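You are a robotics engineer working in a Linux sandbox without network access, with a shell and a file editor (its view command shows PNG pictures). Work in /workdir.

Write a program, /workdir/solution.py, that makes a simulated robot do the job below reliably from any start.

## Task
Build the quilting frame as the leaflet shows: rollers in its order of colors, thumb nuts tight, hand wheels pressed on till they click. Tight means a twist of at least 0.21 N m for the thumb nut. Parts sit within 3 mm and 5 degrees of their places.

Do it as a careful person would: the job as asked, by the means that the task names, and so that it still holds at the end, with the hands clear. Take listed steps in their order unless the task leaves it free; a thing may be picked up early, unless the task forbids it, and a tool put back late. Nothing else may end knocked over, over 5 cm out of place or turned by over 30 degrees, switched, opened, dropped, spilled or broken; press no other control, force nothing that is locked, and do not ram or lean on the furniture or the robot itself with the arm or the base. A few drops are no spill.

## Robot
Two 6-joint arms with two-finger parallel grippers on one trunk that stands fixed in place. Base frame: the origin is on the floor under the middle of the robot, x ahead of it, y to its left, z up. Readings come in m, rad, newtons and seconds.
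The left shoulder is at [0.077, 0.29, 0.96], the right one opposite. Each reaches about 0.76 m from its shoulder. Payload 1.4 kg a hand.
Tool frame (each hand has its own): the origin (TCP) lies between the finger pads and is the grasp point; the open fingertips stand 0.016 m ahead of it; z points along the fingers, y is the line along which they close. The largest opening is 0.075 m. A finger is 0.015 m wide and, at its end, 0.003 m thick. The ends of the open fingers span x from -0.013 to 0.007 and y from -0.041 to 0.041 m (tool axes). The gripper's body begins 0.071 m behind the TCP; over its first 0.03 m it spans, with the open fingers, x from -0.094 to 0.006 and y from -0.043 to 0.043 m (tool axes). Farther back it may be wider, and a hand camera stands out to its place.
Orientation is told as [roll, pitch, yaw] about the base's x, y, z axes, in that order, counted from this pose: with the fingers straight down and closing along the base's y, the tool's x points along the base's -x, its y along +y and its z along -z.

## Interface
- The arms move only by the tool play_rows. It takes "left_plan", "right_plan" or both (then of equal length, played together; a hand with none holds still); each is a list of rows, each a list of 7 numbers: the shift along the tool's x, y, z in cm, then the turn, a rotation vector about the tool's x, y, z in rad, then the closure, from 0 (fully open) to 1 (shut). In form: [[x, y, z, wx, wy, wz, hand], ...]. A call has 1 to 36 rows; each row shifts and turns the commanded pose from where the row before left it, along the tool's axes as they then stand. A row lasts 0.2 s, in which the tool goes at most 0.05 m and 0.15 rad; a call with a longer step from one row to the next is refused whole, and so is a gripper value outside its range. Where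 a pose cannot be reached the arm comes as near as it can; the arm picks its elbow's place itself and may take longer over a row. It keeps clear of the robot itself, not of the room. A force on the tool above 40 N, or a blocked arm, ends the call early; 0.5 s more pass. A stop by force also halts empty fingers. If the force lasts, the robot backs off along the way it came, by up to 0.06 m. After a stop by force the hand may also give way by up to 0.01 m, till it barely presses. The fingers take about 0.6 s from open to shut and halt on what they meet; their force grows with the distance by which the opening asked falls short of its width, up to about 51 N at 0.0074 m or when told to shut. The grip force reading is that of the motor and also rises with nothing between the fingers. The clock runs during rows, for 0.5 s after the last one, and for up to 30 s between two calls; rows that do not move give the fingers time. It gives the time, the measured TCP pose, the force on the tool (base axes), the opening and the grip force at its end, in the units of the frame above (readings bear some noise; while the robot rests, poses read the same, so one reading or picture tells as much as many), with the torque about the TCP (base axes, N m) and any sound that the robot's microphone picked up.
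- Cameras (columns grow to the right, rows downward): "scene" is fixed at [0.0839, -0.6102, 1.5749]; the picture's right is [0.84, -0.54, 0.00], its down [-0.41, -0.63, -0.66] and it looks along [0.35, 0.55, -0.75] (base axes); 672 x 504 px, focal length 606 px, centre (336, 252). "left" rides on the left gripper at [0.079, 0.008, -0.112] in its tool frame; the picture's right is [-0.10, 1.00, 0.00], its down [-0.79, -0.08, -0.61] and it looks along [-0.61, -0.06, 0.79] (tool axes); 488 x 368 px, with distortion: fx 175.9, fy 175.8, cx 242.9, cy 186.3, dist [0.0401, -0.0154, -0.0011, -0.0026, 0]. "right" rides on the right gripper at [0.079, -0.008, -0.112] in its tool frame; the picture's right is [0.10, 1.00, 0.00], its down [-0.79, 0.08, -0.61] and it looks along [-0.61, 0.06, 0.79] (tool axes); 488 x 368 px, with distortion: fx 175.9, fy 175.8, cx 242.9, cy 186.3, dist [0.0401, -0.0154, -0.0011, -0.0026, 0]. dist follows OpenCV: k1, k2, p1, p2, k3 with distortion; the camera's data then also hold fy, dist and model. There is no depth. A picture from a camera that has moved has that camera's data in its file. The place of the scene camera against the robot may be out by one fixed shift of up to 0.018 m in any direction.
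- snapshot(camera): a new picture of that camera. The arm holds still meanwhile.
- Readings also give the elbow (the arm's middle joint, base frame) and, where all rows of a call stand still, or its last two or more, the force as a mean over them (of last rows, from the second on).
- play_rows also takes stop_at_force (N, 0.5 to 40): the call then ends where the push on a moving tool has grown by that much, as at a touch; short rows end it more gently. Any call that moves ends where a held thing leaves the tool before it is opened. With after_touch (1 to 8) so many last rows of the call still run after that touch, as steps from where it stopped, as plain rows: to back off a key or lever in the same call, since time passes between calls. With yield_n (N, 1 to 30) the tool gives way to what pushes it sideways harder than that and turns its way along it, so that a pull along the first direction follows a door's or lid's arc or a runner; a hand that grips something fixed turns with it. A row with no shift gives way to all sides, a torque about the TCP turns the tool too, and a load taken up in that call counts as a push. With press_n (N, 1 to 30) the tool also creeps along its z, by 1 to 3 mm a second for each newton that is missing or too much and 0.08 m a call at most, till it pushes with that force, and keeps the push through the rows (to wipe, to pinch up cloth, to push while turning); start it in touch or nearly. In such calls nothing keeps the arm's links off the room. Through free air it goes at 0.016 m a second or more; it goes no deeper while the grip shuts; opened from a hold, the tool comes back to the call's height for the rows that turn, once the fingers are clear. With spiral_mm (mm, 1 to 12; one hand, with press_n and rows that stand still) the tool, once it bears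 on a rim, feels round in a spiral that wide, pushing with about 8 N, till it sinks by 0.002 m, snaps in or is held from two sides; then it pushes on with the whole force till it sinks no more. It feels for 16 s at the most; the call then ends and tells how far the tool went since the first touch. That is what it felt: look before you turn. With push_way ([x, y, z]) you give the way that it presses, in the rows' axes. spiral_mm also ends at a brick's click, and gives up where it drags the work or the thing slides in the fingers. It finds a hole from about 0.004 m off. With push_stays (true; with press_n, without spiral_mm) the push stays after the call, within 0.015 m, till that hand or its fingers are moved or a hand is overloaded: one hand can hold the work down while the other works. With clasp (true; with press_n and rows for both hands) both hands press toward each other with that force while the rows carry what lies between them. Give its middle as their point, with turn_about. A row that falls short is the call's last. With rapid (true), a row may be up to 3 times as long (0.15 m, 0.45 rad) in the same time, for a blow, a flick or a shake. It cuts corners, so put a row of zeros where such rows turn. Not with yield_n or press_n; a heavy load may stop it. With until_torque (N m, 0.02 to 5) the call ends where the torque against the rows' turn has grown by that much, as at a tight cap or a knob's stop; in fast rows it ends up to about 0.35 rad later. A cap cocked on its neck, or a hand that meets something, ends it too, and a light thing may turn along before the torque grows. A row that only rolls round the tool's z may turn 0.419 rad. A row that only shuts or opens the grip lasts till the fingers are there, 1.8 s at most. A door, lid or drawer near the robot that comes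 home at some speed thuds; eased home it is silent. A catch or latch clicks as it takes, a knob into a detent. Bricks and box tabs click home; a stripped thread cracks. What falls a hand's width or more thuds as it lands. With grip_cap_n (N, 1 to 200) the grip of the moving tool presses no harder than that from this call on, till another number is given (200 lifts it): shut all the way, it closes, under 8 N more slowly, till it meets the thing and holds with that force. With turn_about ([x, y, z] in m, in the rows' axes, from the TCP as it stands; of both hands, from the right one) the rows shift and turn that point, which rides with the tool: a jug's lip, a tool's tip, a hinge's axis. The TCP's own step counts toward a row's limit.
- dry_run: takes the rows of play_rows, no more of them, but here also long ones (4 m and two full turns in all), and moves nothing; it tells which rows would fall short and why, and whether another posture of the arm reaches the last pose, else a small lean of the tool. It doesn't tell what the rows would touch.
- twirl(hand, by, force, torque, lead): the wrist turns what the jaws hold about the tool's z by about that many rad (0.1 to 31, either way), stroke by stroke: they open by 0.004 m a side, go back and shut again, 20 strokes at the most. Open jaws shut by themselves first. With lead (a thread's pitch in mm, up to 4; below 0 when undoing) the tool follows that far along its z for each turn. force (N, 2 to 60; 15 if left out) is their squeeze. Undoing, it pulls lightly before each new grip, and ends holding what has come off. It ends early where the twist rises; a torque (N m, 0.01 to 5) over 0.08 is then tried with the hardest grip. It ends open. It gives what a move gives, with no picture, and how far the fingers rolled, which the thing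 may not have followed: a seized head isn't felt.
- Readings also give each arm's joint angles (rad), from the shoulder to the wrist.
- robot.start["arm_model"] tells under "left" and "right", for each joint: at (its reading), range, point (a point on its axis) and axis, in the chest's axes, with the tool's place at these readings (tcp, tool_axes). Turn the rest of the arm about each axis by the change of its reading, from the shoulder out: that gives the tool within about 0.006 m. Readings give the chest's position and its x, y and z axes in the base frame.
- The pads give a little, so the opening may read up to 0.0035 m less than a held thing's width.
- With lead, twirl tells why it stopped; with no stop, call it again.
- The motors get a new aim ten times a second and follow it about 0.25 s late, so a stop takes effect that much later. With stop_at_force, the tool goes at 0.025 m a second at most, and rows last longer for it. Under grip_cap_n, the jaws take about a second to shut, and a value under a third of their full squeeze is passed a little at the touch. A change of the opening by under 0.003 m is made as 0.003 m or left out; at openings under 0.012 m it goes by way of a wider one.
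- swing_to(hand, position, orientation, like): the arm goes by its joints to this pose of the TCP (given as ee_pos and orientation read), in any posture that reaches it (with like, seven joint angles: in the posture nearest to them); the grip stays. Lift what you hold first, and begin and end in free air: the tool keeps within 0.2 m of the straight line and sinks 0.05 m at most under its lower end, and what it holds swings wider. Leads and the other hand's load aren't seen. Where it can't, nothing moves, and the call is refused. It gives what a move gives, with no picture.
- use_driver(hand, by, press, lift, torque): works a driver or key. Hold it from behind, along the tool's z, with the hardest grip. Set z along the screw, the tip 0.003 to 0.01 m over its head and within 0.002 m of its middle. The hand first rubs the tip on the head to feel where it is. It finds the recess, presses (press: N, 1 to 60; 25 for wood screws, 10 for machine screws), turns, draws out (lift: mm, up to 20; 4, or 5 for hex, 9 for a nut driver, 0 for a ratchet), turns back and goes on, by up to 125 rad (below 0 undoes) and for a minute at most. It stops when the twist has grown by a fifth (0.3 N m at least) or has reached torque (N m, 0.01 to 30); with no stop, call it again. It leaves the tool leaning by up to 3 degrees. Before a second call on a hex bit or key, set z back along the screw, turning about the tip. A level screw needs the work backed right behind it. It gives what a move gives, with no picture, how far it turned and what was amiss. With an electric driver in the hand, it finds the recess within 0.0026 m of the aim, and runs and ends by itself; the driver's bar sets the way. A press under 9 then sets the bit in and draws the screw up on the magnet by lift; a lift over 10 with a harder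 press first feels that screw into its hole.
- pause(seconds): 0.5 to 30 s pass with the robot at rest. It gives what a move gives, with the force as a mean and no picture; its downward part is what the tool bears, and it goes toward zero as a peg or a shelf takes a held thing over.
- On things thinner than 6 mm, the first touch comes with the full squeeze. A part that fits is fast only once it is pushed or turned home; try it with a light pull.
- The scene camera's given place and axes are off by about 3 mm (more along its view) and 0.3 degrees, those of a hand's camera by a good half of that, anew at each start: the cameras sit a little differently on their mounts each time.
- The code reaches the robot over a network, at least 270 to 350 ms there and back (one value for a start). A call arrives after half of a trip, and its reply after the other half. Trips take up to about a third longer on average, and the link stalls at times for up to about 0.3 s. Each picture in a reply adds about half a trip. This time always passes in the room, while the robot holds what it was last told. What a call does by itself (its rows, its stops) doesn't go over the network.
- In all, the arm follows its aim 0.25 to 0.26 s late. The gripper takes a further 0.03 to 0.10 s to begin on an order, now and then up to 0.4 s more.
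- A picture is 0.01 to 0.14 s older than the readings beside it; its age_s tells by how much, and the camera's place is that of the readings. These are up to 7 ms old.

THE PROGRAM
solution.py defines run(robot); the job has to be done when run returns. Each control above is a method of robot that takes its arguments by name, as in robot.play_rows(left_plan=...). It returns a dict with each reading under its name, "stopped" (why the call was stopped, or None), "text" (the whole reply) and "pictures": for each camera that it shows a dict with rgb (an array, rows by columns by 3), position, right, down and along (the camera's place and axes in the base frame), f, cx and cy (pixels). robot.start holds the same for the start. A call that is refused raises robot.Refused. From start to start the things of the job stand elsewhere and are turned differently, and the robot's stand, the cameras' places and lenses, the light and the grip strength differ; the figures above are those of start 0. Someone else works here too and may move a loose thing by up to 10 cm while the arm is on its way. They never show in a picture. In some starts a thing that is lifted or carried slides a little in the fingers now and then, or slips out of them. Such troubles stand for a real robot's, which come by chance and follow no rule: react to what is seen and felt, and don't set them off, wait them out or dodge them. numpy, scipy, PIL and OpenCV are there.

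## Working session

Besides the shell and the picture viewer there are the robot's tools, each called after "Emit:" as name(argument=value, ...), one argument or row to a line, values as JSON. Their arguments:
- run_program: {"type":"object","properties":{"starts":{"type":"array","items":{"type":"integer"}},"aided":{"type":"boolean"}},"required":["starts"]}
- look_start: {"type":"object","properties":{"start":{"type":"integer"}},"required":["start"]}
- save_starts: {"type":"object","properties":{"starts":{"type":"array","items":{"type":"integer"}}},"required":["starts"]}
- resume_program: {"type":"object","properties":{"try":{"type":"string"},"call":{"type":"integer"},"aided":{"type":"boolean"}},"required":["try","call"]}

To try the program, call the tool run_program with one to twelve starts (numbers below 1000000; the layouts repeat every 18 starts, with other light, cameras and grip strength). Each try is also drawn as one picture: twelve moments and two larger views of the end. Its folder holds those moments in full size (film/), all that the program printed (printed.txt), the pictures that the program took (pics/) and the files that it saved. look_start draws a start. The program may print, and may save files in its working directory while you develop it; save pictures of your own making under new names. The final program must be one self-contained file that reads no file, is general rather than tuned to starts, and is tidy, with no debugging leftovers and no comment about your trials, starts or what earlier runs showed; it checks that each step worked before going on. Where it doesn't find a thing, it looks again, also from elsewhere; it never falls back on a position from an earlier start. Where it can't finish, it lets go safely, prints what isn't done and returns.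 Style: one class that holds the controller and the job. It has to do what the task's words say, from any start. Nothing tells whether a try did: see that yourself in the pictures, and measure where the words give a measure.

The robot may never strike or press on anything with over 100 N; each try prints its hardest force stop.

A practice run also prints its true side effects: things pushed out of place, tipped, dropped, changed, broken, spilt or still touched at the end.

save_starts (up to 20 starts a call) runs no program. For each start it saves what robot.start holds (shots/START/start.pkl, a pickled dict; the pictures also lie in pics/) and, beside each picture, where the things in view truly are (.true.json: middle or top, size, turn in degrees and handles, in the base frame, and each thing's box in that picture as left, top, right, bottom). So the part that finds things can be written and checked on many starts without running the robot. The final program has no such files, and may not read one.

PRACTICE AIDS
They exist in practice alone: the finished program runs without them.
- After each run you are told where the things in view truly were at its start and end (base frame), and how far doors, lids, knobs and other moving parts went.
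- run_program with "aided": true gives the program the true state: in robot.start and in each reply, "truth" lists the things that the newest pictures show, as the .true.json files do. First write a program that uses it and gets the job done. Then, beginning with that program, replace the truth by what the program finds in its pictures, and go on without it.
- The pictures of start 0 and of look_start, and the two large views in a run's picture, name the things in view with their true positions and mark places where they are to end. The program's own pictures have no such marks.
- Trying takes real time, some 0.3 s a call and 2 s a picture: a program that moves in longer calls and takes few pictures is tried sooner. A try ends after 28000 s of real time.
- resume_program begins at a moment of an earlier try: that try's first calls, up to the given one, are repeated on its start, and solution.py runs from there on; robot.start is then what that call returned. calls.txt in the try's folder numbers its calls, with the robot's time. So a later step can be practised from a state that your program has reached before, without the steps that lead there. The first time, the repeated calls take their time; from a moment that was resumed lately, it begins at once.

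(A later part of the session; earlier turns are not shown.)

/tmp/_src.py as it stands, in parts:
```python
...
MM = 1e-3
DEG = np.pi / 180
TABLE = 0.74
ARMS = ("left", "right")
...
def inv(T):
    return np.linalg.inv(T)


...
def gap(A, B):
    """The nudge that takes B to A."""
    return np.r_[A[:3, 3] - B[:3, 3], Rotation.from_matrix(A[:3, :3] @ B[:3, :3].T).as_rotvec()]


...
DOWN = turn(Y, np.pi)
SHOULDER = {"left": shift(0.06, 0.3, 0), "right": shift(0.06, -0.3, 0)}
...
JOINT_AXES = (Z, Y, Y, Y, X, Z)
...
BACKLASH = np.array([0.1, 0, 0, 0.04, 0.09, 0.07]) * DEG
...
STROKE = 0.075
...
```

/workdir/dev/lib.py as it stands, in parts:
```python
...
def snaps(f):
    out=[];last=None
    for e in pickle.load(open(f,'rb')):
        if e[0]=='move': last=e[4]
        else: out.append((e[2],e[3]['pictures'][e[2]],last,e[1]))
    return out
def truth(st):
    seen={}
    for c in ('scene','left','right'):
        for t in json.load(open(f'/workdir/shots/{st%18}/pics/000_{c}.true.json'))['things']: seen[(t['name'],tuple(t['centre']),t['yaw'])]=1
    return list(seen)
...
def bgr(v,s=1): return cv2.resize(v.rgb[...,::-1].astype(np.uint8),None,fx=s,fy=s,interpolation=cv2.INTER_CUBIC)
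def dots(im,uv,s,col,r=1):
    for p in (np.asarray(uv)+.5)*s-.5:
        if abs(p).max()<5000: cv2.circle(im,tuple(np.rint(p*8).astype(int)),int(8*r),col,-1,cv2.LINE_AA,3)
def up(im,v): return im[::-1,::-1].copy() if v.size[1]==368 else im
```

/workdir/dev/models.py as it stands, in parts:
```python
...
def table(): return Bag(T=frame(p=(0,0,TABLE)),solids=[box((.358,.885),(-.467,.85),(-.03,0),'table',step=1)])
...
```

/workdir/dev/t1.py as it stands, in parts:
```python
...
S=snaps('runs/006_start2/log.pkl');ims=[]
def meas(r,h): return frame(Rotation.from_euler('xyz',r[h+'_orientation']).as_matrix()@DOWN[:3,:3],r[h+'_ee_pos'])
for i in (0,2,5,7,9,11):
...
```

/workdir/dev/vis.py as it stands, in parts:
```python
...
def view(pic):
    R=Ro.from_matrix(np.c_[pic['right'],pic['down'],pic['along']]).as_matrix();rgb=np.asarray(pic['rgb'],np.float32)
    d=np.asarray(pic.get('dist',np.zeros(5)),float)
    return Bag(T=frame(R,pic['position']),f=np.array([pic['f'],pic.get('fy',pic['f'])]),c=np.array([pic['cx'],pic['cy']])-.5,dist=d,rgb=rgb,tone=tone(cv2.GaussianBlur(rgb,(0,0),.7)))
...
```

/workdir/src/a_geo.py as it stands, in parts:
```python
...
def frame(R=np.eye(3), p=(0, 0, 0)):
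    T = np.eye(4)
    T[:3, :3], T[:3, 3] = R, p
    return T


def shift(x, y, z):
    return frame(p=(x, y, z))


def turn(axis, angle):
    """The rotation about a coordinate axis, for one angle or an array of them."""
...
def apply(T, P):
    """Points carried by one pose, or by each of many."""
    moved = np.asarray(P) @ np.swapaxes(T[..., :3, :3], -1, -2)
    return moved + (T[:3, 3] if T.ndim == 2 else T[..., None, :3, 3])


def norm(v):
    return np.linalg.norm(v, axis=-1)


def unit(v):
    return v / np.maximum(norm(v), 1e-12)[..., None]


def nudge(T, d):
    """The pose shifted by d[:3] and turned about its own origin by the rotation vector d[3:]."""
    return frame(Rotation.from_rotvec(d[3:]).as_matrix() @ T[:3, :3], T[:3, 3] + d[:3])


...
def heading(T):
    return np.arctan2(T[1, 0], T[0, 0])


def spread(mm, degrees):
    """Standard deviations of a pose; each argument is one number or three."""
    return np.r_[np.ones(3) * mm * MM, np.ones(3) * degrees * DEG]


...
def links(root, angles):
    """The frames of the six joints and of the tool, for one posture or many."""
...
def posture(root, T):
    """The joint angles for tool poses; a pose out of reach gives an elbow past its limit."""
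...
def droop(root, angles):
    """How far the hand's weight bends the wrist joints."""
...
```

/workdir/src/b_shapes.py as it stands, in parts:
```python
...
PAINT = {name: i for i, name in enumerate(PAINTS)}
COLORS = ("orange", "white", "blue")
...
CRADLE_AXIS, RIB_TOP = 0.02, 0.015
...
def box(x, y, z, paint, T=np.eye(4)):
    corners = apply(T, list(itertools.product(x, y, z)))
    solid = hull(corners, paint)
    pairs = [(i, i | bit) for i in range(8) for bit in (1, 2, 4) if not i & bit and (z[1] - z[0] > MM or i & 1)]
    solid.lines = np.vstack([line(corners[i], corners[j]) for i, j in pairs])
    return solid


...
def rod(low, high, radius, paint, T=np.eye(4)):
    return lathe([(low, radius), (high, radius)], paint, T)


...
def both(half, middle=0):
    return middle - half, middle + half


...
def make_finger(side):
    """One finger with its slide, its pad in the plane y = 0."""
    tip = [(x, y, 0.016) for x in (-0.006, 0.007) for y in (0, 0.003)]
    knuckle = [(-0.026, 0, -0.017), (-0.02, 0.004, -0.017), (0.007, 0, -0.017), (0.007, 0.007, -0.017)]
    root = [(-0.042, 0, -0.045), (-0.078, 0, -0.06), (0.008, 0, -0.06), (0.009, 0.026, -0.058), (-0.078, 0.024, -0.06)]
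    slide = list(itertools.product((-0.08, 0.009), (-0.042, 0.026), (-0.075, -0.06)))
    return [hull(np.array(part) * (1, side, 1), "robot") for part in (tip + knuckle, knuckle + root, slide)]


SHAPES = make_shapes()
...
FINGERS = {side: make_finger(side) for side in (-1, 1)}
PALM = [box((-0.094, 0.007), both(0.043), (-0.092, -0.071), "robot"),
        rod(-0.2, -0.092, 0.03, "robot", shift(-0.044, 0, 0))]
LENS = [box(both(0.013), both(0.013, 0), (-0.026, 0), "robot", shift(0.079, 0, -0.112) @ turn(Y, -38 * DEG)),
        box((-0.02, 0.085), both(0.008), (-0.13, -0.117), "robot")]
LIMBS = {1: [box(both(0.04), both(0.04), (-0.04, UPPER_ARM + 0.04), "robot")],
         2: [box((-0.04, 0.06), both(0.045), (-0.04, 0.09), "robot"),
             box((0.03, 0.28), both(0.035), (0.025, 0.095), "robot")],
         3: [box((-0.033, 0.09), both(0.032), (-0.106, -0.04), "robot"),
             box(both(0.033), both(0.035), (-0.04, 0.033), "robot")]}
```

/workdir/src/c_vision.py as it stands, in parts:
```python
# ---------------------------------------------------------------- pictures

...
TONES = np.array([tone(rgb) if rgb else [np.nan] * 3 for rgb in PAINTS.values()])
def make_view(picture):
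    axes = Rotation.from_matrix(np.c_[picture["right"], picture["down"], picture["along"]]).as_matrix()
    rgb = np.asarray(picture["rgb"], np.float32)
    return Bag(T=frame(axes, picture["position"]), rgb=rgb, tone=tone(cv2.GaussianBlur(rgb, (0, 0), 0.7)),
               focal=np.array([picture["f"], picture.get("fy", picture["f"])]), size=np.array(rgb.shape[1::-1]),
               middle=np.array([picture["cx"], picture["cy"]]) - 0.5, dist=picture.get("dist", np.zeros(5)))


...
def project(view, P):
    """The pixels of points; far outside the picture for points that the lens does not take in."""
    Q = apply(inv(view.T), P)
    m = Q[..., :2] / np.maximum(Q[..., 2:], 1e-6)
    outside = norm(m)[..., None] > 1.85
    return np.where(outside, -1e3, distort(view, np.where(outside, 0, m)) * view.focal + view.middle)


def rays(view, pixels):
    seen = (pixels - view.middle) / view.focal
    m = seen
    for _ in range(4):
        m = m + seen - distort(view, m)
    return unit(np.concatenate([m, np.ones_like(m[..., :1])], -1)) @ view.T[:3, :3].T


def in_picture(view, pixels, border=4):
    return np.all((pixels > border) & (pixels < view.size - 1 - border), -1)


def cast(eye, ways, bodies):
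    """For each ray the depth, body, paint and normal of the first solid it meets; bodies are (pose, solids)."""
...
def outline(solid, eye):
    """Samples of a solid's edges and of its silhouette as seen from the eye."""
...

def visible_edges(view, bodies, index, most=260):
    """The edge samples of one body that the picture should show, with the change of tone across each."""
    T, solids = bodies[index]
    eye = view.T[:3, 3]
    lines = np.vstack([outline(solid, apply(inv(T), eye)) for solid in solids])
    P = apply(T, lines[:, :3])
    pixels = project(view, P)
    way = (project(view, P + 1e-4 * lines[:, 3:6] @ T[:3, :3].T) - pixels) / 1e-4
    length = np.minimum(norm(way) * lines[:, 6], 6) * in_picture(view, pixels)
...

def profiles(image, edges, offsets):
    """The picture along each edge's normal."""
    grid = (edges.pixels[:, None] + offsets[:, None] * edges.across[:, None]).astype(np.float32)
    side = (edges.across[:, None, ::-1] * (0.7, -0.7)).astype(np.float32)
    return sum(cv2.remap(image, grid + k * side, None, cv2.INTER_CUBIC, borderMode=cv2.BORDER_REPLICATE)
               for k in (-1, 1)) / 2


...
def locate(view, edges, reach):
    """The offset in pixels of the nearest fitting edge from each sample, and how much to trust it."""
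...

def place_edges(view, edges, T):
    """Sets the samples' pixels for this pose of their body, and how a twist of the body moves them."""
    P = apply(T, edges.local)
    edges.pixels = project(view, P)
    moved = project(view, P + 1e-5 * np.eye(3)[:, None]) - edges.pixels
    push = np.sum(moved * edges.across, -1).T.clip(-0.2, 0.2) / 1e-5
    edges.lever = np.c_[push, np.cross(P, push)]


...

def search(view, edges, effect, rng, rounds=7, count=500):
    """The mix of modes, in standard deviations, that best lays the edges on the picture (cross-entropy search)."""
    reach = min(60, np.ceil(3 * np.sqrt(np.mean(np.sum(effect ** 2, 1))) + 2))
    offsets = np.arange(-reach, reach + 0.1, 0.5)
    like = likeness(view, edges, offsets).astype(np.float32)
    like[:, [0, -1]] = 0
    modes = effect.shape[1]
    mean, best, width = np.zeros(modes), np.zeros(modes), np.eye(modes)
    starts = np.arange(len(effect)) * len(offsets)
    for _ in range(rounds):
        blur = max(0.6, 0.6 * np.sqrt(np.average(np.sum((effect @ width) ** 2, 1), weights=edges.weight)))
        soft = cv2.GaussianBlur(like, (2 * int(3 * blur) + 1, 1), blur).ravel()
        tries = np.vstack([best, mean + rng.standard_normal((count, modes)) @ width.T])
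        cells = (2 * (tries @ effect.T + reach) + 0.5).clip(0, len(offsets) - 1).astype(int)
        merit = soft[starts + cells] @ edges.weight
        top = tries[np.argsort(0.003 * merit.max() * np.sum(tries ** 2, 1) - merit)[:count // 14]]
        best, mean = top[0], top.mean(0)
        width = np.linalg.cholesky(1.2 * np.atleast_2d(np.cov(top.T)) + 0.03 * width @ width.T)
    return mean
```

View /workdir/v/a.png

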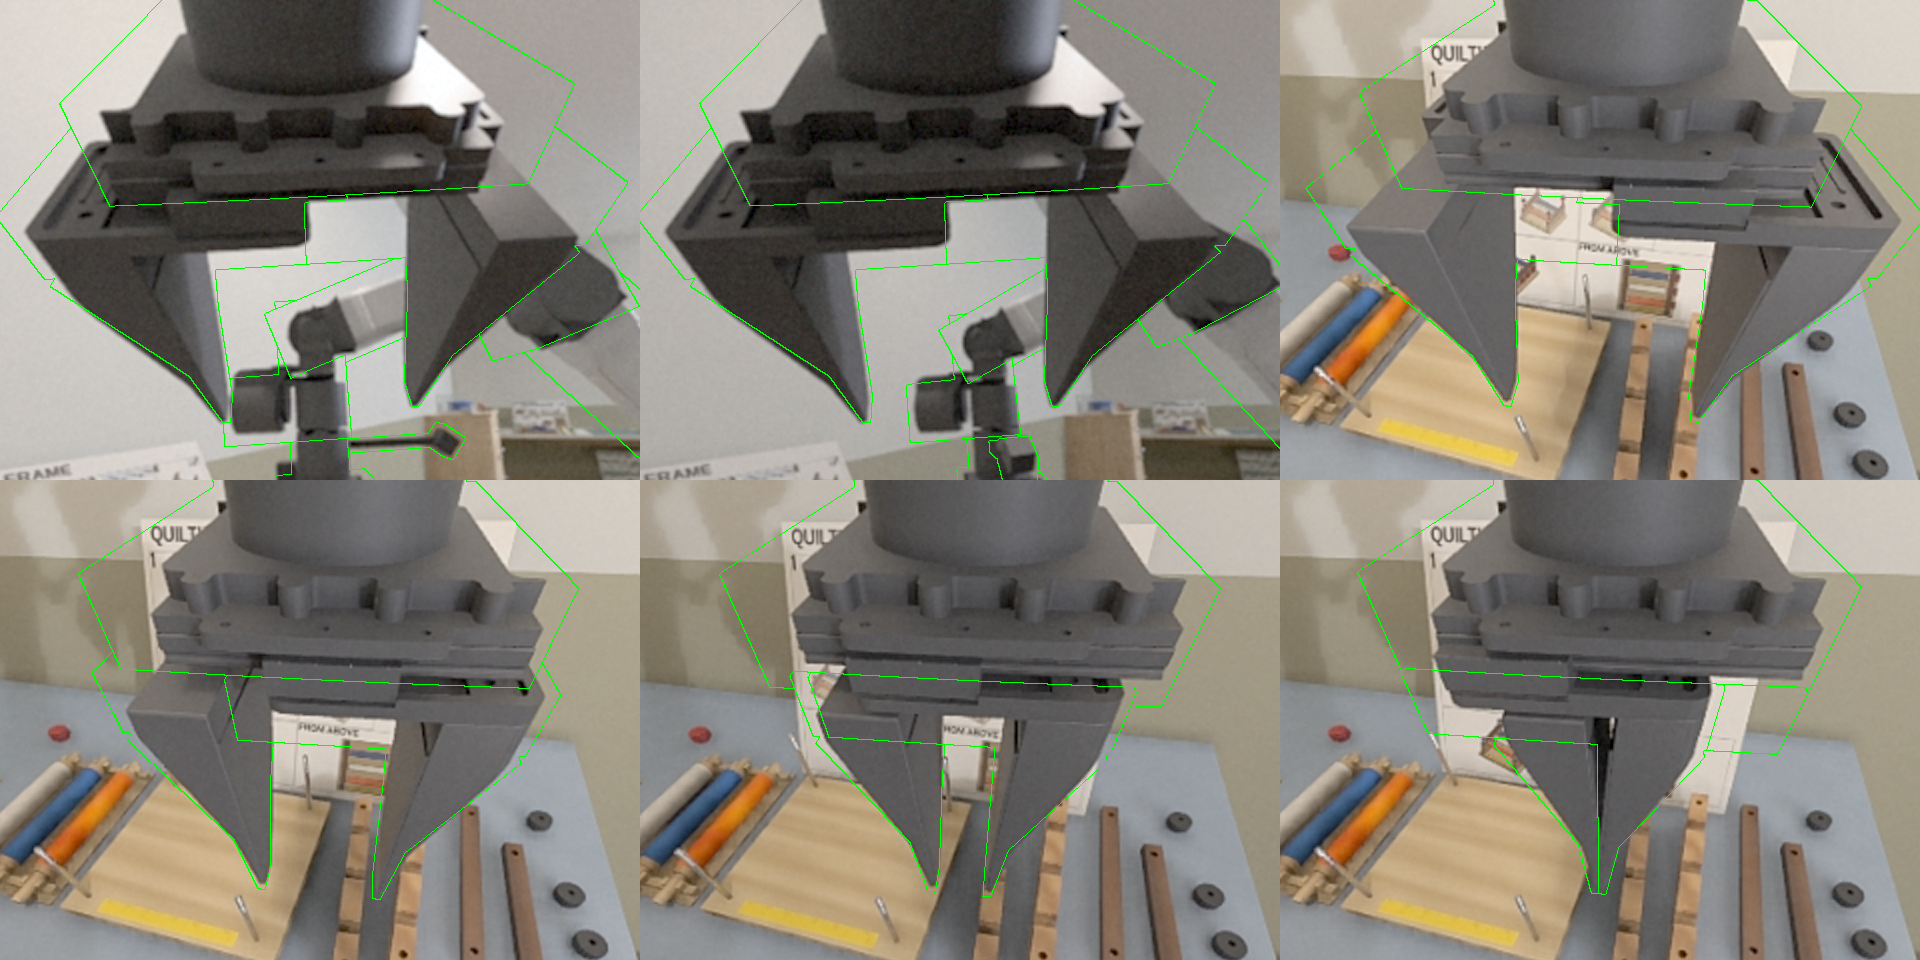

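```bash
cd /workdir && python3 - <<'E'
s=open('src/b_shapes.py').read()
s=s.replace("itertools.product((-0.08, 0.009), (-0.042, 0.026), (-0.075, -0.06))","itertools.product((-0.08, 0.005), (-0.02, 0.024), (-0.075, -0.06))")
s=s.replace("PALM = [box((-0.094, 0.007), both(0.043), (-0.092, -0.071)","PALM = [box((-0.094, 0.006), both(0.043), (-0.088, -0.071)").replace("rod(-0.2, -0.092, 0.03","rod(-0.2, -0.088, 0.03")
open('src/b_shapes.py','w').write(s)
s=open('src/c_vision.py').read()
a=s.index('def visible_edges');b=s.index('def profiles')
s=s[:a]+'''def sample_outline(view, T, solids, most):
    """A body's outline, thinned out evenly in the picture: point, normal in the picture and weight."""
    lines = np.vstack([outline(solid, apply(inv(T), view.T[:3, 3])) for solid in solids])
    P = apply(T, lines[:, :3])
    pixels = project(view, P)
    way = (project(view, P + 1e-4 * lines[:, 3:6] @ T[:3, :3].T) - pixels) / 1e-4
    length = np.minimum(norm(way) * lines[:, 6], 6) * in_picture(view, pixels)
    pitch = max(2, length.sum() / most)
    keep = np.diff(np.floor(np.r_[0, length.cumsum()] / pitch)) > 0
    return np.c_[lines[:, :3], P, unit(way)[:, ::-1] * (1, -1), np.full(len(P), min(pitch / 3, 1.5))][keep]


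def visible_edges(view, bodies, count, most=500):
    """The edge samples that the picture should show of the first bodies, with the change of tone across each."""
    samples = [sample_outline(view, T, solids, most) for T, solids in bodies[:count]]
    owner = np.repeat(np.arange(count), [len(rows) for rows in samples])
    local, P, across, weight = np.split(np.vstack(samples), [3, 6, 8], axis=1)
    probes = project(view, P) + np.array([-2.2, -0.5, 0.5, 2.2])[:, None, None] * across
    depth, body, paint, normal = (a.reshape(4, len(P), *a.shape[1:])
                                  for a in cast(view.T[:3, 3], rays(view, probes).reshape(-1, 3), bodies))

    def alike(a, b):
        smooth = (np.sum(normal[a] * normal[b], 1) > 0.5) | np.isin(paint[a], (PAINT["steel"], PAINT["unknown"]))
        return (paint[a] == paint[b]) & smooth

    far = norm(P - view.T[:3, 3])
    play = MM + 3 * far / view.focal[0]
    own = ((body[1:3] == owner) & (np.abs(depth[1:3] - far) < play)).any(0) & (depth[1:3].min(0) > far - play)
    change = TONES[paint[2]] - TONES[paint[1]]
    change[:, 0] += 0.22 * (normal[2, :, 2].clip(0) - normal[1, :, 2].clip(0))
    weight = weight[:, 0] * np.where(alike(0, 1) & alike(2, 3), 1, 0.3) * np.where(paint[1] == paint[2], 0.4, 1)
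    edges = Bag(owner=owner, local=local, across=across, change=np.nan_to_num(change), weight=weight)
    return subset(edges, own & ~alike(1, 2) & ~(paint == PAINT["robot"]).any(0))


def subset(edges, keep):
    return Bag(**{key: value[keep] for key, value in vars(edges).items()})


'''+s[b:]
a=s.index('def place_edges');b=s.index('def search')
s=s[:a]+'''def place_edges(view, edges, poses):
    """Sets the samples' pixels for these poses of their bodies, and how a twist of its body moves each."""
    P = apply(poses[edges.owner], edges.local[:, None])[:, 0]
    edges.pixels = project(view, P)
    moved = project(view, P + 1e-5 * np.eye(3)[:, None]) - edges.pixels
    push = np.sum(moved * edges.across, -1).T.clip(-0.2, 0.2) / 1e-5
    edges.lever = np.c_[push, np.cross(P, push)]


'''+s[b:]
open('src/c_vision.py','w').write(s)
E
cat > src/e_belief.py <<'E'
# ---------------------------------------------------------------- the builder

SLACK = spread(0.7, 0.15)
RESTING = np.array([1, 1, 0.02, 0.02, 0.02, 1])


class Trouble(Exception):
    """A step did not work out."""


class Builder:
    def __init__(self, robot):
        self.robot = robot
        self.reply = robot.start
        self.rng = np.random.default_rng(0)
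        self.cov = np.zeros((0, 0))
        self.nodes, self.things = [], []
        self.table = None
        self.scene = self.add_node(make_view(robot.start["pictures"]["scene"]).T, None, spread(11, 0.3))
        self.arms = {name: self.add_arm(name) for name in ARMS}

    # ------------------------------------------------------------ what is believed to be where

    def add_node(self, T, parent, sigma, **more):
        """A pose that the filter estimates, given in the frame of its parent."""
        n = len(self.cov)
        self.cov = np.pad(self.cov, (0, 6))
        self.cov[n:, n:] = np.diag(sigma ** 2)
        self.nodes.append(Bag(T=T, parent=parent, at=slice(n, n + 6), arm=None))
        vars(self.nodes[-1]).update(more)
        return self.nodes[-1]

    def add_arm(self, name):
        """The chain from an arm's foot to its camera; the joints' node holds their offsets in place of a pose."""
        arm = Bag(name=name, foot=shift(*self.reply["chest position"]) @ SHOULDER[name], play=np.zeros(6), held=None)
        reading = self.reading(arm)
        arm.angles = arm.seen_at = posture(arm.foot, reading)
        arm.command, arm.opening, arm.closure = reading, STROKE, 0.0
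        arm.mount = inv(reading) @ make_view(self.reply["pictures"][name]).T
        arm.root = self.add_node(arm.foot, None, spread((9, 5, 5), 0.8))
        arm.joints = self.add_node(np.zeros(6), arm.root, np.array([0.7, 1, 0.7, 2.6, 1.5, 1.2]) * DEG, arm=arm)
        arm.tool = self.add_node(np.eye(4), arm.joints, SLACK)
        arm.lens = self.add_node(arm.mount, arm.tool, spread((1.6, 1.3, 2), 0.2))
        return arm

    def add_thing(self, kind, T, sigma):
        self.things.append(self.add_node(T, None, sigma, kind=kind, lost=False, fitted=False))
        return self.things[-1]

    def reading(self, arm):
        R = Rotation.from_euler("xyz", self.reply[arm.name + "_orientation"]).as_matrix()
        return frame(R, self.reply[arm.name + "_ee_pos"]) @ DOWN

    def bend(self, arm, angles):
        """What the joints truly stand at, less what they read."""
        return arm.joints.T + arm.play + droop(arm.foot, angles)

    def chain(self, node):
        """A node's pose in the world, and the twist that each entry of the filter's state gives it."""
        if node is None:
            return np.eye(4), np.zeros((6, len(self.cov)))
        above, effect = self.chain(node.parent)
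        if node.arm:
            *joints, T = links(above, node.arm.angles + self.bend(node.arm, node.arm.angles))
            axes = np.array([F[:3, k] for F, k in zip(joints, JOINT_AXES)])
            effect[:, node.at] = np.c_[np.cross([F[:3, 3] for F in joints], axes), axes].T
        else:
            T, R = above @ node.T, above[:3, :3]
            effect[:, node.at] = np.block([[R, np.cross(T[:3, 3], R.T).T], [0 * R, R]])
        return T, effect

    def pose(self, node):
        return self.chain(node)[0]

    def loosen(self, node, sigma):
        self.cov[node.at, node.at] += np.diag(sigma ** 2)

    def attach(self, node, parent, sigma, T=None):
        """Hands a thing to a new parent, where it is or at the world pose T, and forgets how well that was known."""
        node.T = inv(self.pose(parent)) @ (self.pose(node) if T is None else T)
        node.parent = parent
        self.cov[node.at] = self.cov[:, node.at] = 0
        self.loosen(node, sigma)

    def correct(self, before, change):
        for node, T in zip(self.nodes, before):
            node.T = T + change[node.at] if node.arm else nudge(T, change[node.at])

    def forget_slack(self, arm):
        """The arm's local error fades as it moves away from where the last picture measured it."""
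        kept = np.exp(-norm(arm.angles - arm.seen_at) / 0.5)
        arm.tool.T = nudge(np.eye(4), kept * gap(arm.tool.T, np.eye(4)))
        self.cov[arm.tool.at] *= kept
        self.cov[:, arm.tool.at] *= kept
        self.loosen(arm.tool, SLACK * np.sqrt(1.3 - kept ** 2))
        arm.seen_at = arm.angles

    def robot_bodies(self, camera):
        bodies = []
        for arm in self.arms.values():
            T = self.pose(arm.tool)
            bodies += [(T, PALM)] + [(T @ shift(0, side * arm.opening / 2, 0), FINGERS[side]) for side in FINGERS]
            if camera is not arm.lens:
                joints = links(arm.root.T, arm.angles + arm.joints.T)
                bodies += [(T, LENS)] + [(joints[i], solids) for i, solids in LIMBS.items()]
        return bodies

    def edges_in(self, view, camera, things):
        view.T = self.pose(camera)
        others = [thing for thing in self.things if not thing.lost and not any(thing is t for t in things)]
        bodies = [(self.pose(thing), SHAPES[thing.kind]) for thing in things + others]
        return visible_edges(view, bodies + self.robot_bodies(camera) + [(np.eye(4), [self.table.solid])], len(things))

    def linearize(self, view, camera, things, edges):
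        """Places the edges; returns the twist against the camera that the state gives each thing."""
        view.T, moved = self.chain(camera)
        poses, effects = zip(*map(self.chain, things))
        place_edges(view, edges, np.array(poses))
        return np.vstack([effect - moved for effect in effects])

    def fit(self, view, camera, things, least):
        """Lays the things' outlines on the picture and, if they match well enough, takes the result in."""
        before, change = [node.T for node in self.nodes], np.zeros(len(self.cov))
        edges = self.edges_in(view, camera, things)
        for thing in things:
            thing.shown, thing.match = 0, 0
        for scale in (1, 0.3, 0, 0, 0):
            if edges.weight.sum() < 4:
                self.correct(before, 0 * change)
                return False
            effect = self.linearize(view, camera, things, edges)
            lever = np.zeros((len(edges.owner), len(things), 6))
            lever[np.arange(len(lever)), edges.owner] = edges.lever
            lever = lever.reshape(len(lever), -1)
            link = self.cov @ effect.T
            prior = effect @ link
            if scale:
                sizes, modes = np.linalg.eig(prior @ (lever.T * edges.weight) @ lever / edges.weight.sum())
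                order = [i for i in np.argsort(-sizes.real)[:7] if sizes[i].real * scale ** 2 > 0.25]
                if not order or sizes[order[0]].real * scale ** 2 < 0.8:
                    continue
                pull = (lever.T * edges.weight) @ lever @ modes[:, order].real
                moves = scale * link @ pull / np.sqrt(np.sum(pull * (prior @ pull), 0))
                change = change + moves @ search(view, edges, lever @ effect @ moves, self.rng)
                self.correct(before, change)
                edges = self.edges_in(view, camera, things)
                continue
            offset, trust = locate(view, edges, 2)
            aim, rest = offset + lever @ effect @ change, offset
            for width in (1, 0.5, 0.4):
                weight = edges.weight * trust / (1 + (rest / width) ** 2) ** 2 / 0.6 ** 2
                info = (lever.T * weight) @ lever
                gain = link @ np.linalg.inv(np.eye(len(info)) + info @ prior)
                change = gain @ (lever.T * weight) @ aim
                rest = aim - lever @ effect @ change
            self.correct(before, change)
        good = edges.weight * np.minimum(2 * trust, 1) / (1 + (rest / 0.8) ** 4)
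        for i, thing in enumerate(things):
            thing.shown = edges.weight[edges.owner == i].sum()
            thing.match = good[edges.owner == i].sum() / max(thing.shown, 1e-9)
        view.edges.append((edges, rest))
        if good.sum() < least * edges.weight.sum():
            self.correct(before, 0 * change)
            return False
        self.cov = self.cov - gain @ info @ link.T
        self.cov = (self.cov + self.cov.T) / 2
        return True

    def doubt(self, thing):
        """How far off, roughly, the ends of a thing may be against its parent."""
        return np.sqrt(np.diag(self.cov)[thing.at] @ np.repeat([1, SIZES[thing.kind] ** 2], 3))

    def absorb(self, view, camera):
        """Fits the well-known things together, which settles the camera, and then each doubtful one."""
        view.edges = []
        things = sorted((thing for thing in self.things if not thing.lost), key=lambda thing: -SIZES[thing.kind])
        sure = [thing for thing in things if self.doubt(thing) < 3 * MM]
        for thing in sure:
            self.loosen(thing, spread(0.06, 0.02) * RESTING)
        doubtful = [thing for thing in things if not any(thing is t for t in sure)]
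        view.settled = bool(sure) and self.fit(view, camera, sure, 0.35)
        for thing in doubtful:
            view.settled |= self.fit(view, camera, [thing], 0.45)
        view.T = self.pose(camera)

E
echo 'SIZES = {kind: max(norm(solid.corners[:, :2]).max() for solid in solids) for kind, solids in SHAPES.items()}' > /tmp/l.txt
sed -i '/^SKINS = /r /tmp/l.txt' src/b_shapes.py
cat >> dev/lib.py <<'E'
class Fake:
    def __init__(s,start): s.start=start
def overlay(v,s=2):
    im=bgr(v,s)
    for e,r in v.edges:
        for lo,hi,c in ((0,.5,(0,255,0)),(.5,1,(0,255,255)),(1,99,(0,0,255))): dots(im,e.pixels[(abs(r)>=lo)&(abs(r)<hi)],s,c)
    return up(im,v)
def from_truth(b,st,sig=spread(1,1)):
    ws=[];rot=turn(Z,45*DEG) if st%18==11 else np.eye(4)
    for n,c,y in truth(st):
        k={'frame base':'base','side cheek':'cheek','cap rail':'rail','washer':'washer','hand wheel':'wheel','thumb nut':'nut'}.get(n,n.split()[0])
        T=shift(c[0],c[1],TABLE)@turn(Z,(y+90)*DEG)
        if k=='blue': b.add_thing('cradle',T@shift(.0065,0,0),3*sig*RESTING)
        if k in COLORS: T=T@shift(.0065,0,CRADLE_AXIS)
        if k=='washer': T=T@shift(0,0,RIB_TOP);ws.append(c[:2]);wy=y
        b.add_thing(k,T,sig*RESTING)
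    if len(ws)==4: b.add_thing('strip',shift(*np.mean(ws,0),TABLE)@turn(Z,wy*DEG),sig*RESTING)
    b.add_thing('leaflet',inv(rot)@shift(.693,-.075,TABLE),spread(4,1)*RESTING)
    b.table=Bag(solid=box((.358,.885),(-.467,.85),(TABLE-.03,TABLE),'table',inv(rot)))
def feed(b,c,p,r):
    v=make_view(p);b.reply=r
    for arm in b.arms.values():
        a=posture(arm.foot,v.T@inv(arm.mount) if arm.name==c else b.reading(arm));arm.play=np.clip(arm.play-(a-arm.angles),-BACKLASH,BACKLASH);arm.angles=a;arm.opening=r[arm.name+'_opening']
    if c!='scene': b.forget_slack(b.arms[c])
    cam=b.scene if c=='scene' else b.arms[c].lens;T0=b.pose(cam);b.absorb(v,cam);v.jump=gap(v.T,T0);return v
E
cat > dev/t2.py <<'E'
from lib import *
st=int(sys.argv[1]);S=snaps(f'runs/005_start{st}/log.pkl');start=pickle.load(open(f'shots/{st}/start.pkl','rb'))
b=Builder(Fake(start));from_truth(b,st);ims=[]
for i,(c,p,r,_) in enumerate(S[:35]):
    t0=time.time();v=feed(b,c,p,r)
    print(i,c,'%.2f'%(time.time()-t0),v.jump*([1e3]*3+[57.3]*3),' '.join('%s%.0f/%.0f'%(t.kind[:2],t.match*10,t.shown) for t in b.things if t.shown>0))
    cv2.imwrite(f'v/f{i:02d}.png',overlay(v))
for a in b.arms.values(): print(a.joints.T/DEG,gap(a.root.T,a.foot)*([1e3]*3+[57.3]*3),gap(a.lens.T,a.mount)*([1e3]*3+[57.3]*3))
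for t in b.things: print(t.kind,t.T[:3,3],'%.1f'%(heading(t.T)/DEG),end='; ')
E
python3 dev/t2.py 16
```

```text
0 scene 0.52 [ 0.093 -2.449  4.691  0.032 -0.179 -0.116] ba8/270 ch9/103 ra10/54 ch9/100 ra10/54 or9/116 wh9/84 cr9/135 bl8/114 wa10/18 wa9/14 wh4/1 st9/29 le4/244
1 right 0.68 [ 3.188  0.822  0.882 -3.646  1.494 -0.033] ba9/360 ch8/118 ra9/92 ch9/102 ra8/127 or6/83 wh6/86 cr7/73 bl7/91 wa4/4 wh7/21 wh7/24 nu8/34 st8/19 le2/80
2 right 0.40 [ 1.252  0.223 -1.046 -0.135  0.105 -0.09 ] ba8/377 ch8/75 ra8/51 ch8/68 ra8/117 or8/74 wh9/39 cr8/84 bl9/63 wh8/3 wh9/12 st8/10 le3/52
3 right 0.41 [ 0.101 -0.722  0.484  0.037  0.165 -0.159] ba9/497 ch7/153 ra4/4 ch8/127 or4/40 wh8/50 cr8/49 bl6/38 wa6/9 wa7/8 wa6/6 wa6/5 wh6/29 wh8/10 st6/51 le3/115
4 right 0.34 [ 0.818  0.254 -1.72   0.532  0.142  0.033] ba8/152 ch7/174 ra9/129 ch8/138 le4/89
5 right 0.37 [ 0.415 -0.276 -1.175 -0.08   0.448 -0.131] ba9/35 ch9/61 ra10/206 ch7/149 ra7/232 or9/72 wh4/21 cr3/3 bl7/33 wa2/2 wa4/2 wa5/2 wa3/2 wh0/0 wh0/1 st6/22 le2/50
6 right 0.21 [1.302 1.164 0.208 0.005 0.075 0.03 ] ba8/62 ch7/51 ra9/166 ch9/72 ra10/227 or9/15 wh4/11 cr6/2 bl0/10 wa8/0 wa0/1 wa0/0 wh8/4 nu4/43 st9/4 le3/87
7 right 0.24 [ 0.214  0.734 -0.096  0.134 -0.003 -0.071] ba8/262 ch7/113 ra7/81 ch8/88 ra8/97 or8/51 wh9/10 cr6/7 bl8/18 nu6/55 le4/102
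8 right 0.22 [-0.166  0.166  0.106 -0.008  0.02  -0.054] ba8/165 ch7/80 ra9/38 ch8/71 ra7/84 or9/67 wh8/44 cr7/12 bl8/48 wa5/5 wa5/4 wa5/2 nu6/42 st8/33 le3/39
9 right 0.21 [ 0.057 -0.548 -0.255  0.17   0.066 -0.054] ba9/67 ch8/89 ra9/110 ch9/135 ra8/122 nu5/48
10 right 0.14 [-0.011  0.277 -0.413  0.007  0.112 -0.126] ba10/51 ch8/79 ra9/72 ch9/100 ra8/82 nu6/46 le9/6
11 right 0.18 [ 0.015  1.301 -0.051  0.056 -0.045 -0.028] ba7/111 ch8/72 ra7/53 ch9/29 ra8/58 or9/21 wh2/4 cr6/1 bl1/7 nu7/38 le1/93
12 right 0.39 [ 0.387 -0.748  0.061 -0.04  -0.204 -0.057] ba9/118 ch8/202 ra8/42 ch8/112 ra10/74 nu10/9 le4/130
13 right 0.32 [-1.5   -0.08  -1.214  0.049 -0.357  0.163] ba8/338 ch9/92 ra7/19 ch8/59 ra7/37 or9/50 cr9/59 nu9/14 le1/185
14 right 0.34 [-1.014  1.183 -1.487 -0.555  0.032 -0.122] ba6/415 ch7/83 or8/61 wh5/78 cr7/36 bl9/75 wh7/24 wh8/16 st6/9 le4/94
15 right 0.42 [ 0.369 -0.878 -0.273 -0.054 -0.006 -0.028] ba9/322 ch9/124 ra9/23 ch9/95 ra6/16 or7/36 wh5/82 cr7/39 bl8/60 wa5/9 wa6/7 wa7/7 wa5/8 wh6/29 wh7/14 wh6/15 st7/59 le2/69
16 right 0.47 [ 0.2   -0.937  0.586  0.027  0.009  0.119] ba9/299 ch8/80 ra8/78 ch9/76 ra8/99 or5/37 wh8/63 cr8/56 bl7/59 wa3/1 wa6/7 wh9/19 wh8/18 nu8/37 st8/31 le1/78
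17 right 0.38 [ 1.641 -0.981 -0.169  0.282  0.21   0.105] ba8/272 or7/73 wh5/65 cr6/55 bl8/59 wa4/6 wa6/5 wa6/6 wh7/25 wh7/12 wh7/15 st6/24 le2/138
18 right 0.16 [ 0.12  -0.399  0.31   0.17  -0.216 -0.202] ba9/214 ch8/24 ra9/37 ch8/52 ra9/57 or3/61 wh7/46 cr7/39 bl7/39 wh9/6 wh8/16 nu8/16 st7/4 le2/88
19 left 0.61 [-1.503 -1.607 -2.524 -1.565 -2.09   0.72 ] ba8/378 ch9/127 ra7/15 ch7/84 ra8/49 or8/73 wh6/91 cr7/99 bl8/73 wa6/7 wa4/17 wa5/13 wh5/47 wh6/32 wh7/25 st8/96 le0/191
20 left 0.22 [-0.138  1.69   0.475  0.135  0.092  0.017] ba8/369 ch8/99 ch8/60 ra10/1 or7/15 wh6/60 cr7/109 bl6/20 wa5/13 wa4/11 wh4/33 wh6/27 wh6/20 st8/63 le1/83
21 left 0.27 [-0.563 -0.869  0.065 -0.058  0.062 -0.171] ba8/496 ch9/87 ra5/11 ch7/36 ra8/30 or10/117 wh7/32 cr7/71 bl9/107 nu9/19 le2/127
22 left 0.22 [-1.611 -0.968 -1.945 -0.608  0.22  -0.051] ba8/145 ch2/6 or9/113 wh7/175 cr8/150 bl9/136 le1/39
23 left 0.24 [-0.19   1.277  0.105  0.149 -0.054  0.128] ba7/91 ch5/10 ch6/19 or8/109 wh7/178 cr7/161 bl9/134 wh7/19 wh8/7 nu0/0 le1/77
24 left 0.35 [ 0.053 -0.548  0.175 -0.053  0.027 -0.008] ba8/326 ch9/20 ch8/7 or6/33 wh5/39 cr8/159 bl5/32 wa7/24 wa6/22 wa7/14 wh7/26 wh6/36 wh4/7 st7/129 le2/53
25 left 0.19 [ 0.645  0.381  0.765 -0.112  0.036  0.075] ba8/302 ch8/17 ch6/13 or5/16 wh5/20 cr7/141 bl5/13 wa6/17 wa5/12 wa6/10 wh5/52 wh6/28 wh5/12 st9/104 le1/115
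26 left 0.29 [-0.692  1.563 -0.276 -0.251  0.039  0.133] ba7/110 or6/107 wh6/85 cr7/107 bl8/116 wa9/44 wa9/31 wa9/22 wa7/15 wh7/22 wh5/26 wh6/27 st7/119 le1/42
27 left 0.26 [ 0.538 -1.57  -0.086 -0.114  0.085 -0.117] or9/50 wh5/60 cr7/135 bl9/103 wa7/28 wa6/12 wa7/15 wa6/10 wh8/20 wh3/20 st6/141
28 left 0.28 [ 0.244  0.196  0.827 -0.041 -0.062 -0.003] or8/10 wh3/16 cr7/136 bl4/36 wa7/15 wa4/9 wa4/9 wa6/7 wh6/43 wh5/19 st6/104 le1/37
29 left 0.21 [ 0.11  -0.545  0.127  0.017 -0.041 -0.049] ba5/100 or9/122 wh8/92 cr8/148 bl8/108 wa4/8 wa6/15 wa7/13 wa6/13 wh8/40 wh7/29 wh7/8 st7/62 le2/39
30 left 0.20 [-0.597  0.17   0.572  0.008  0.01  -0.152] ba8/314 ch9/48 or8/71 wh5/74 cr5/53 bl9/87 wa6/5 wh7/27 wh8/18 st6/11 le2/181
31 left 0.15 [ 0.998  0.314 -1.047  0.142  0.091 -0.011] ba8/418 ch8/81 ra7/8 ch8/43 ra7/27 or9/66 cr9/69 nu9/7 le1/162
32 left 0.17 [-0.052 -0.07  -0.308  0.092 -0.03  -0.013] ba8/327 ch8/74 ra5/19 ch7/48 ra9/58 or8/82 wh7/67 cr7/92 bl7/98 wh1/1 nu9/19 le6/18
33 left 0.18 [-0.258  0.436  0.049  0.016 -0.022 -0.05 ] ba9/303 ch9/76 ra10/1 ch9/62 ra9/32 or7/31 wh6/68 cr7/92 bl9/42 wa7/21 wa7/17 wa5/11 wa5/9 wh6/42 wh6/27 wh6/22 st8/115 le0/49
34 left 0.11 [ 1.498  0.416 -0.297 -0.159  0.08   0.09 ] ba8/248 ch8/107 ra6/21 ch8/55 ra8/52 nu8/13 le0/54
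[ 0.152  0.889 -0.148 -2.217 -1.018  0.519] [-9.059  1.37   0.724  0.098 -0.841  0.226] [-1.591  0.174  0.014  0.007 -0.231 -0.026]
[ 0.241  1.034  0.088  3.045 -2.189 -0.348] [12.123  1.72  -3.348  0.018 -1.055  0.264] [ 0.368 -0.149 -1.002 -0.08  -0.098  0.018]
base [ 0.555 -0.01   0.74 ] -0.9; cheek [ 0.543 -0.183  0.74 ] 2.0; rail [ 0.555 -0.31   0.74 ] -1.7; cheek [ 0.566 -0.245  0.74 ] 8.9; rail [ 0.55 -0.36  0.74] 1.9; orange [0.578 0.174 0.76 ] -2.1; white [0.582 0.278 0.76 ] -2.0; cradle [0.581 0.227 0.74 ] -2.1; blue [0.58  0.226 0.76 ] -2.1; washer [0.445 0.456 0.755] 78.0; washer [0.498 0.444 0.755] 78.0; washer [0.551 0.433 0.755] 78.0; washer [0.603 0.421 0.755] 78.0; wheel [0.416 0.324 0.74 ] 88.0; wheel [0.556 0.35  0.74 ] 62.0; wheel [0.65  0.357 0.74 ] 58.0; nut [ 0.44  -0.422  0.74 ] 73.0; strip [0.524 0.438 0.74 ] -12.1; leaflet [ 0.697 -0.082  0.74 ] 0.4; 
```

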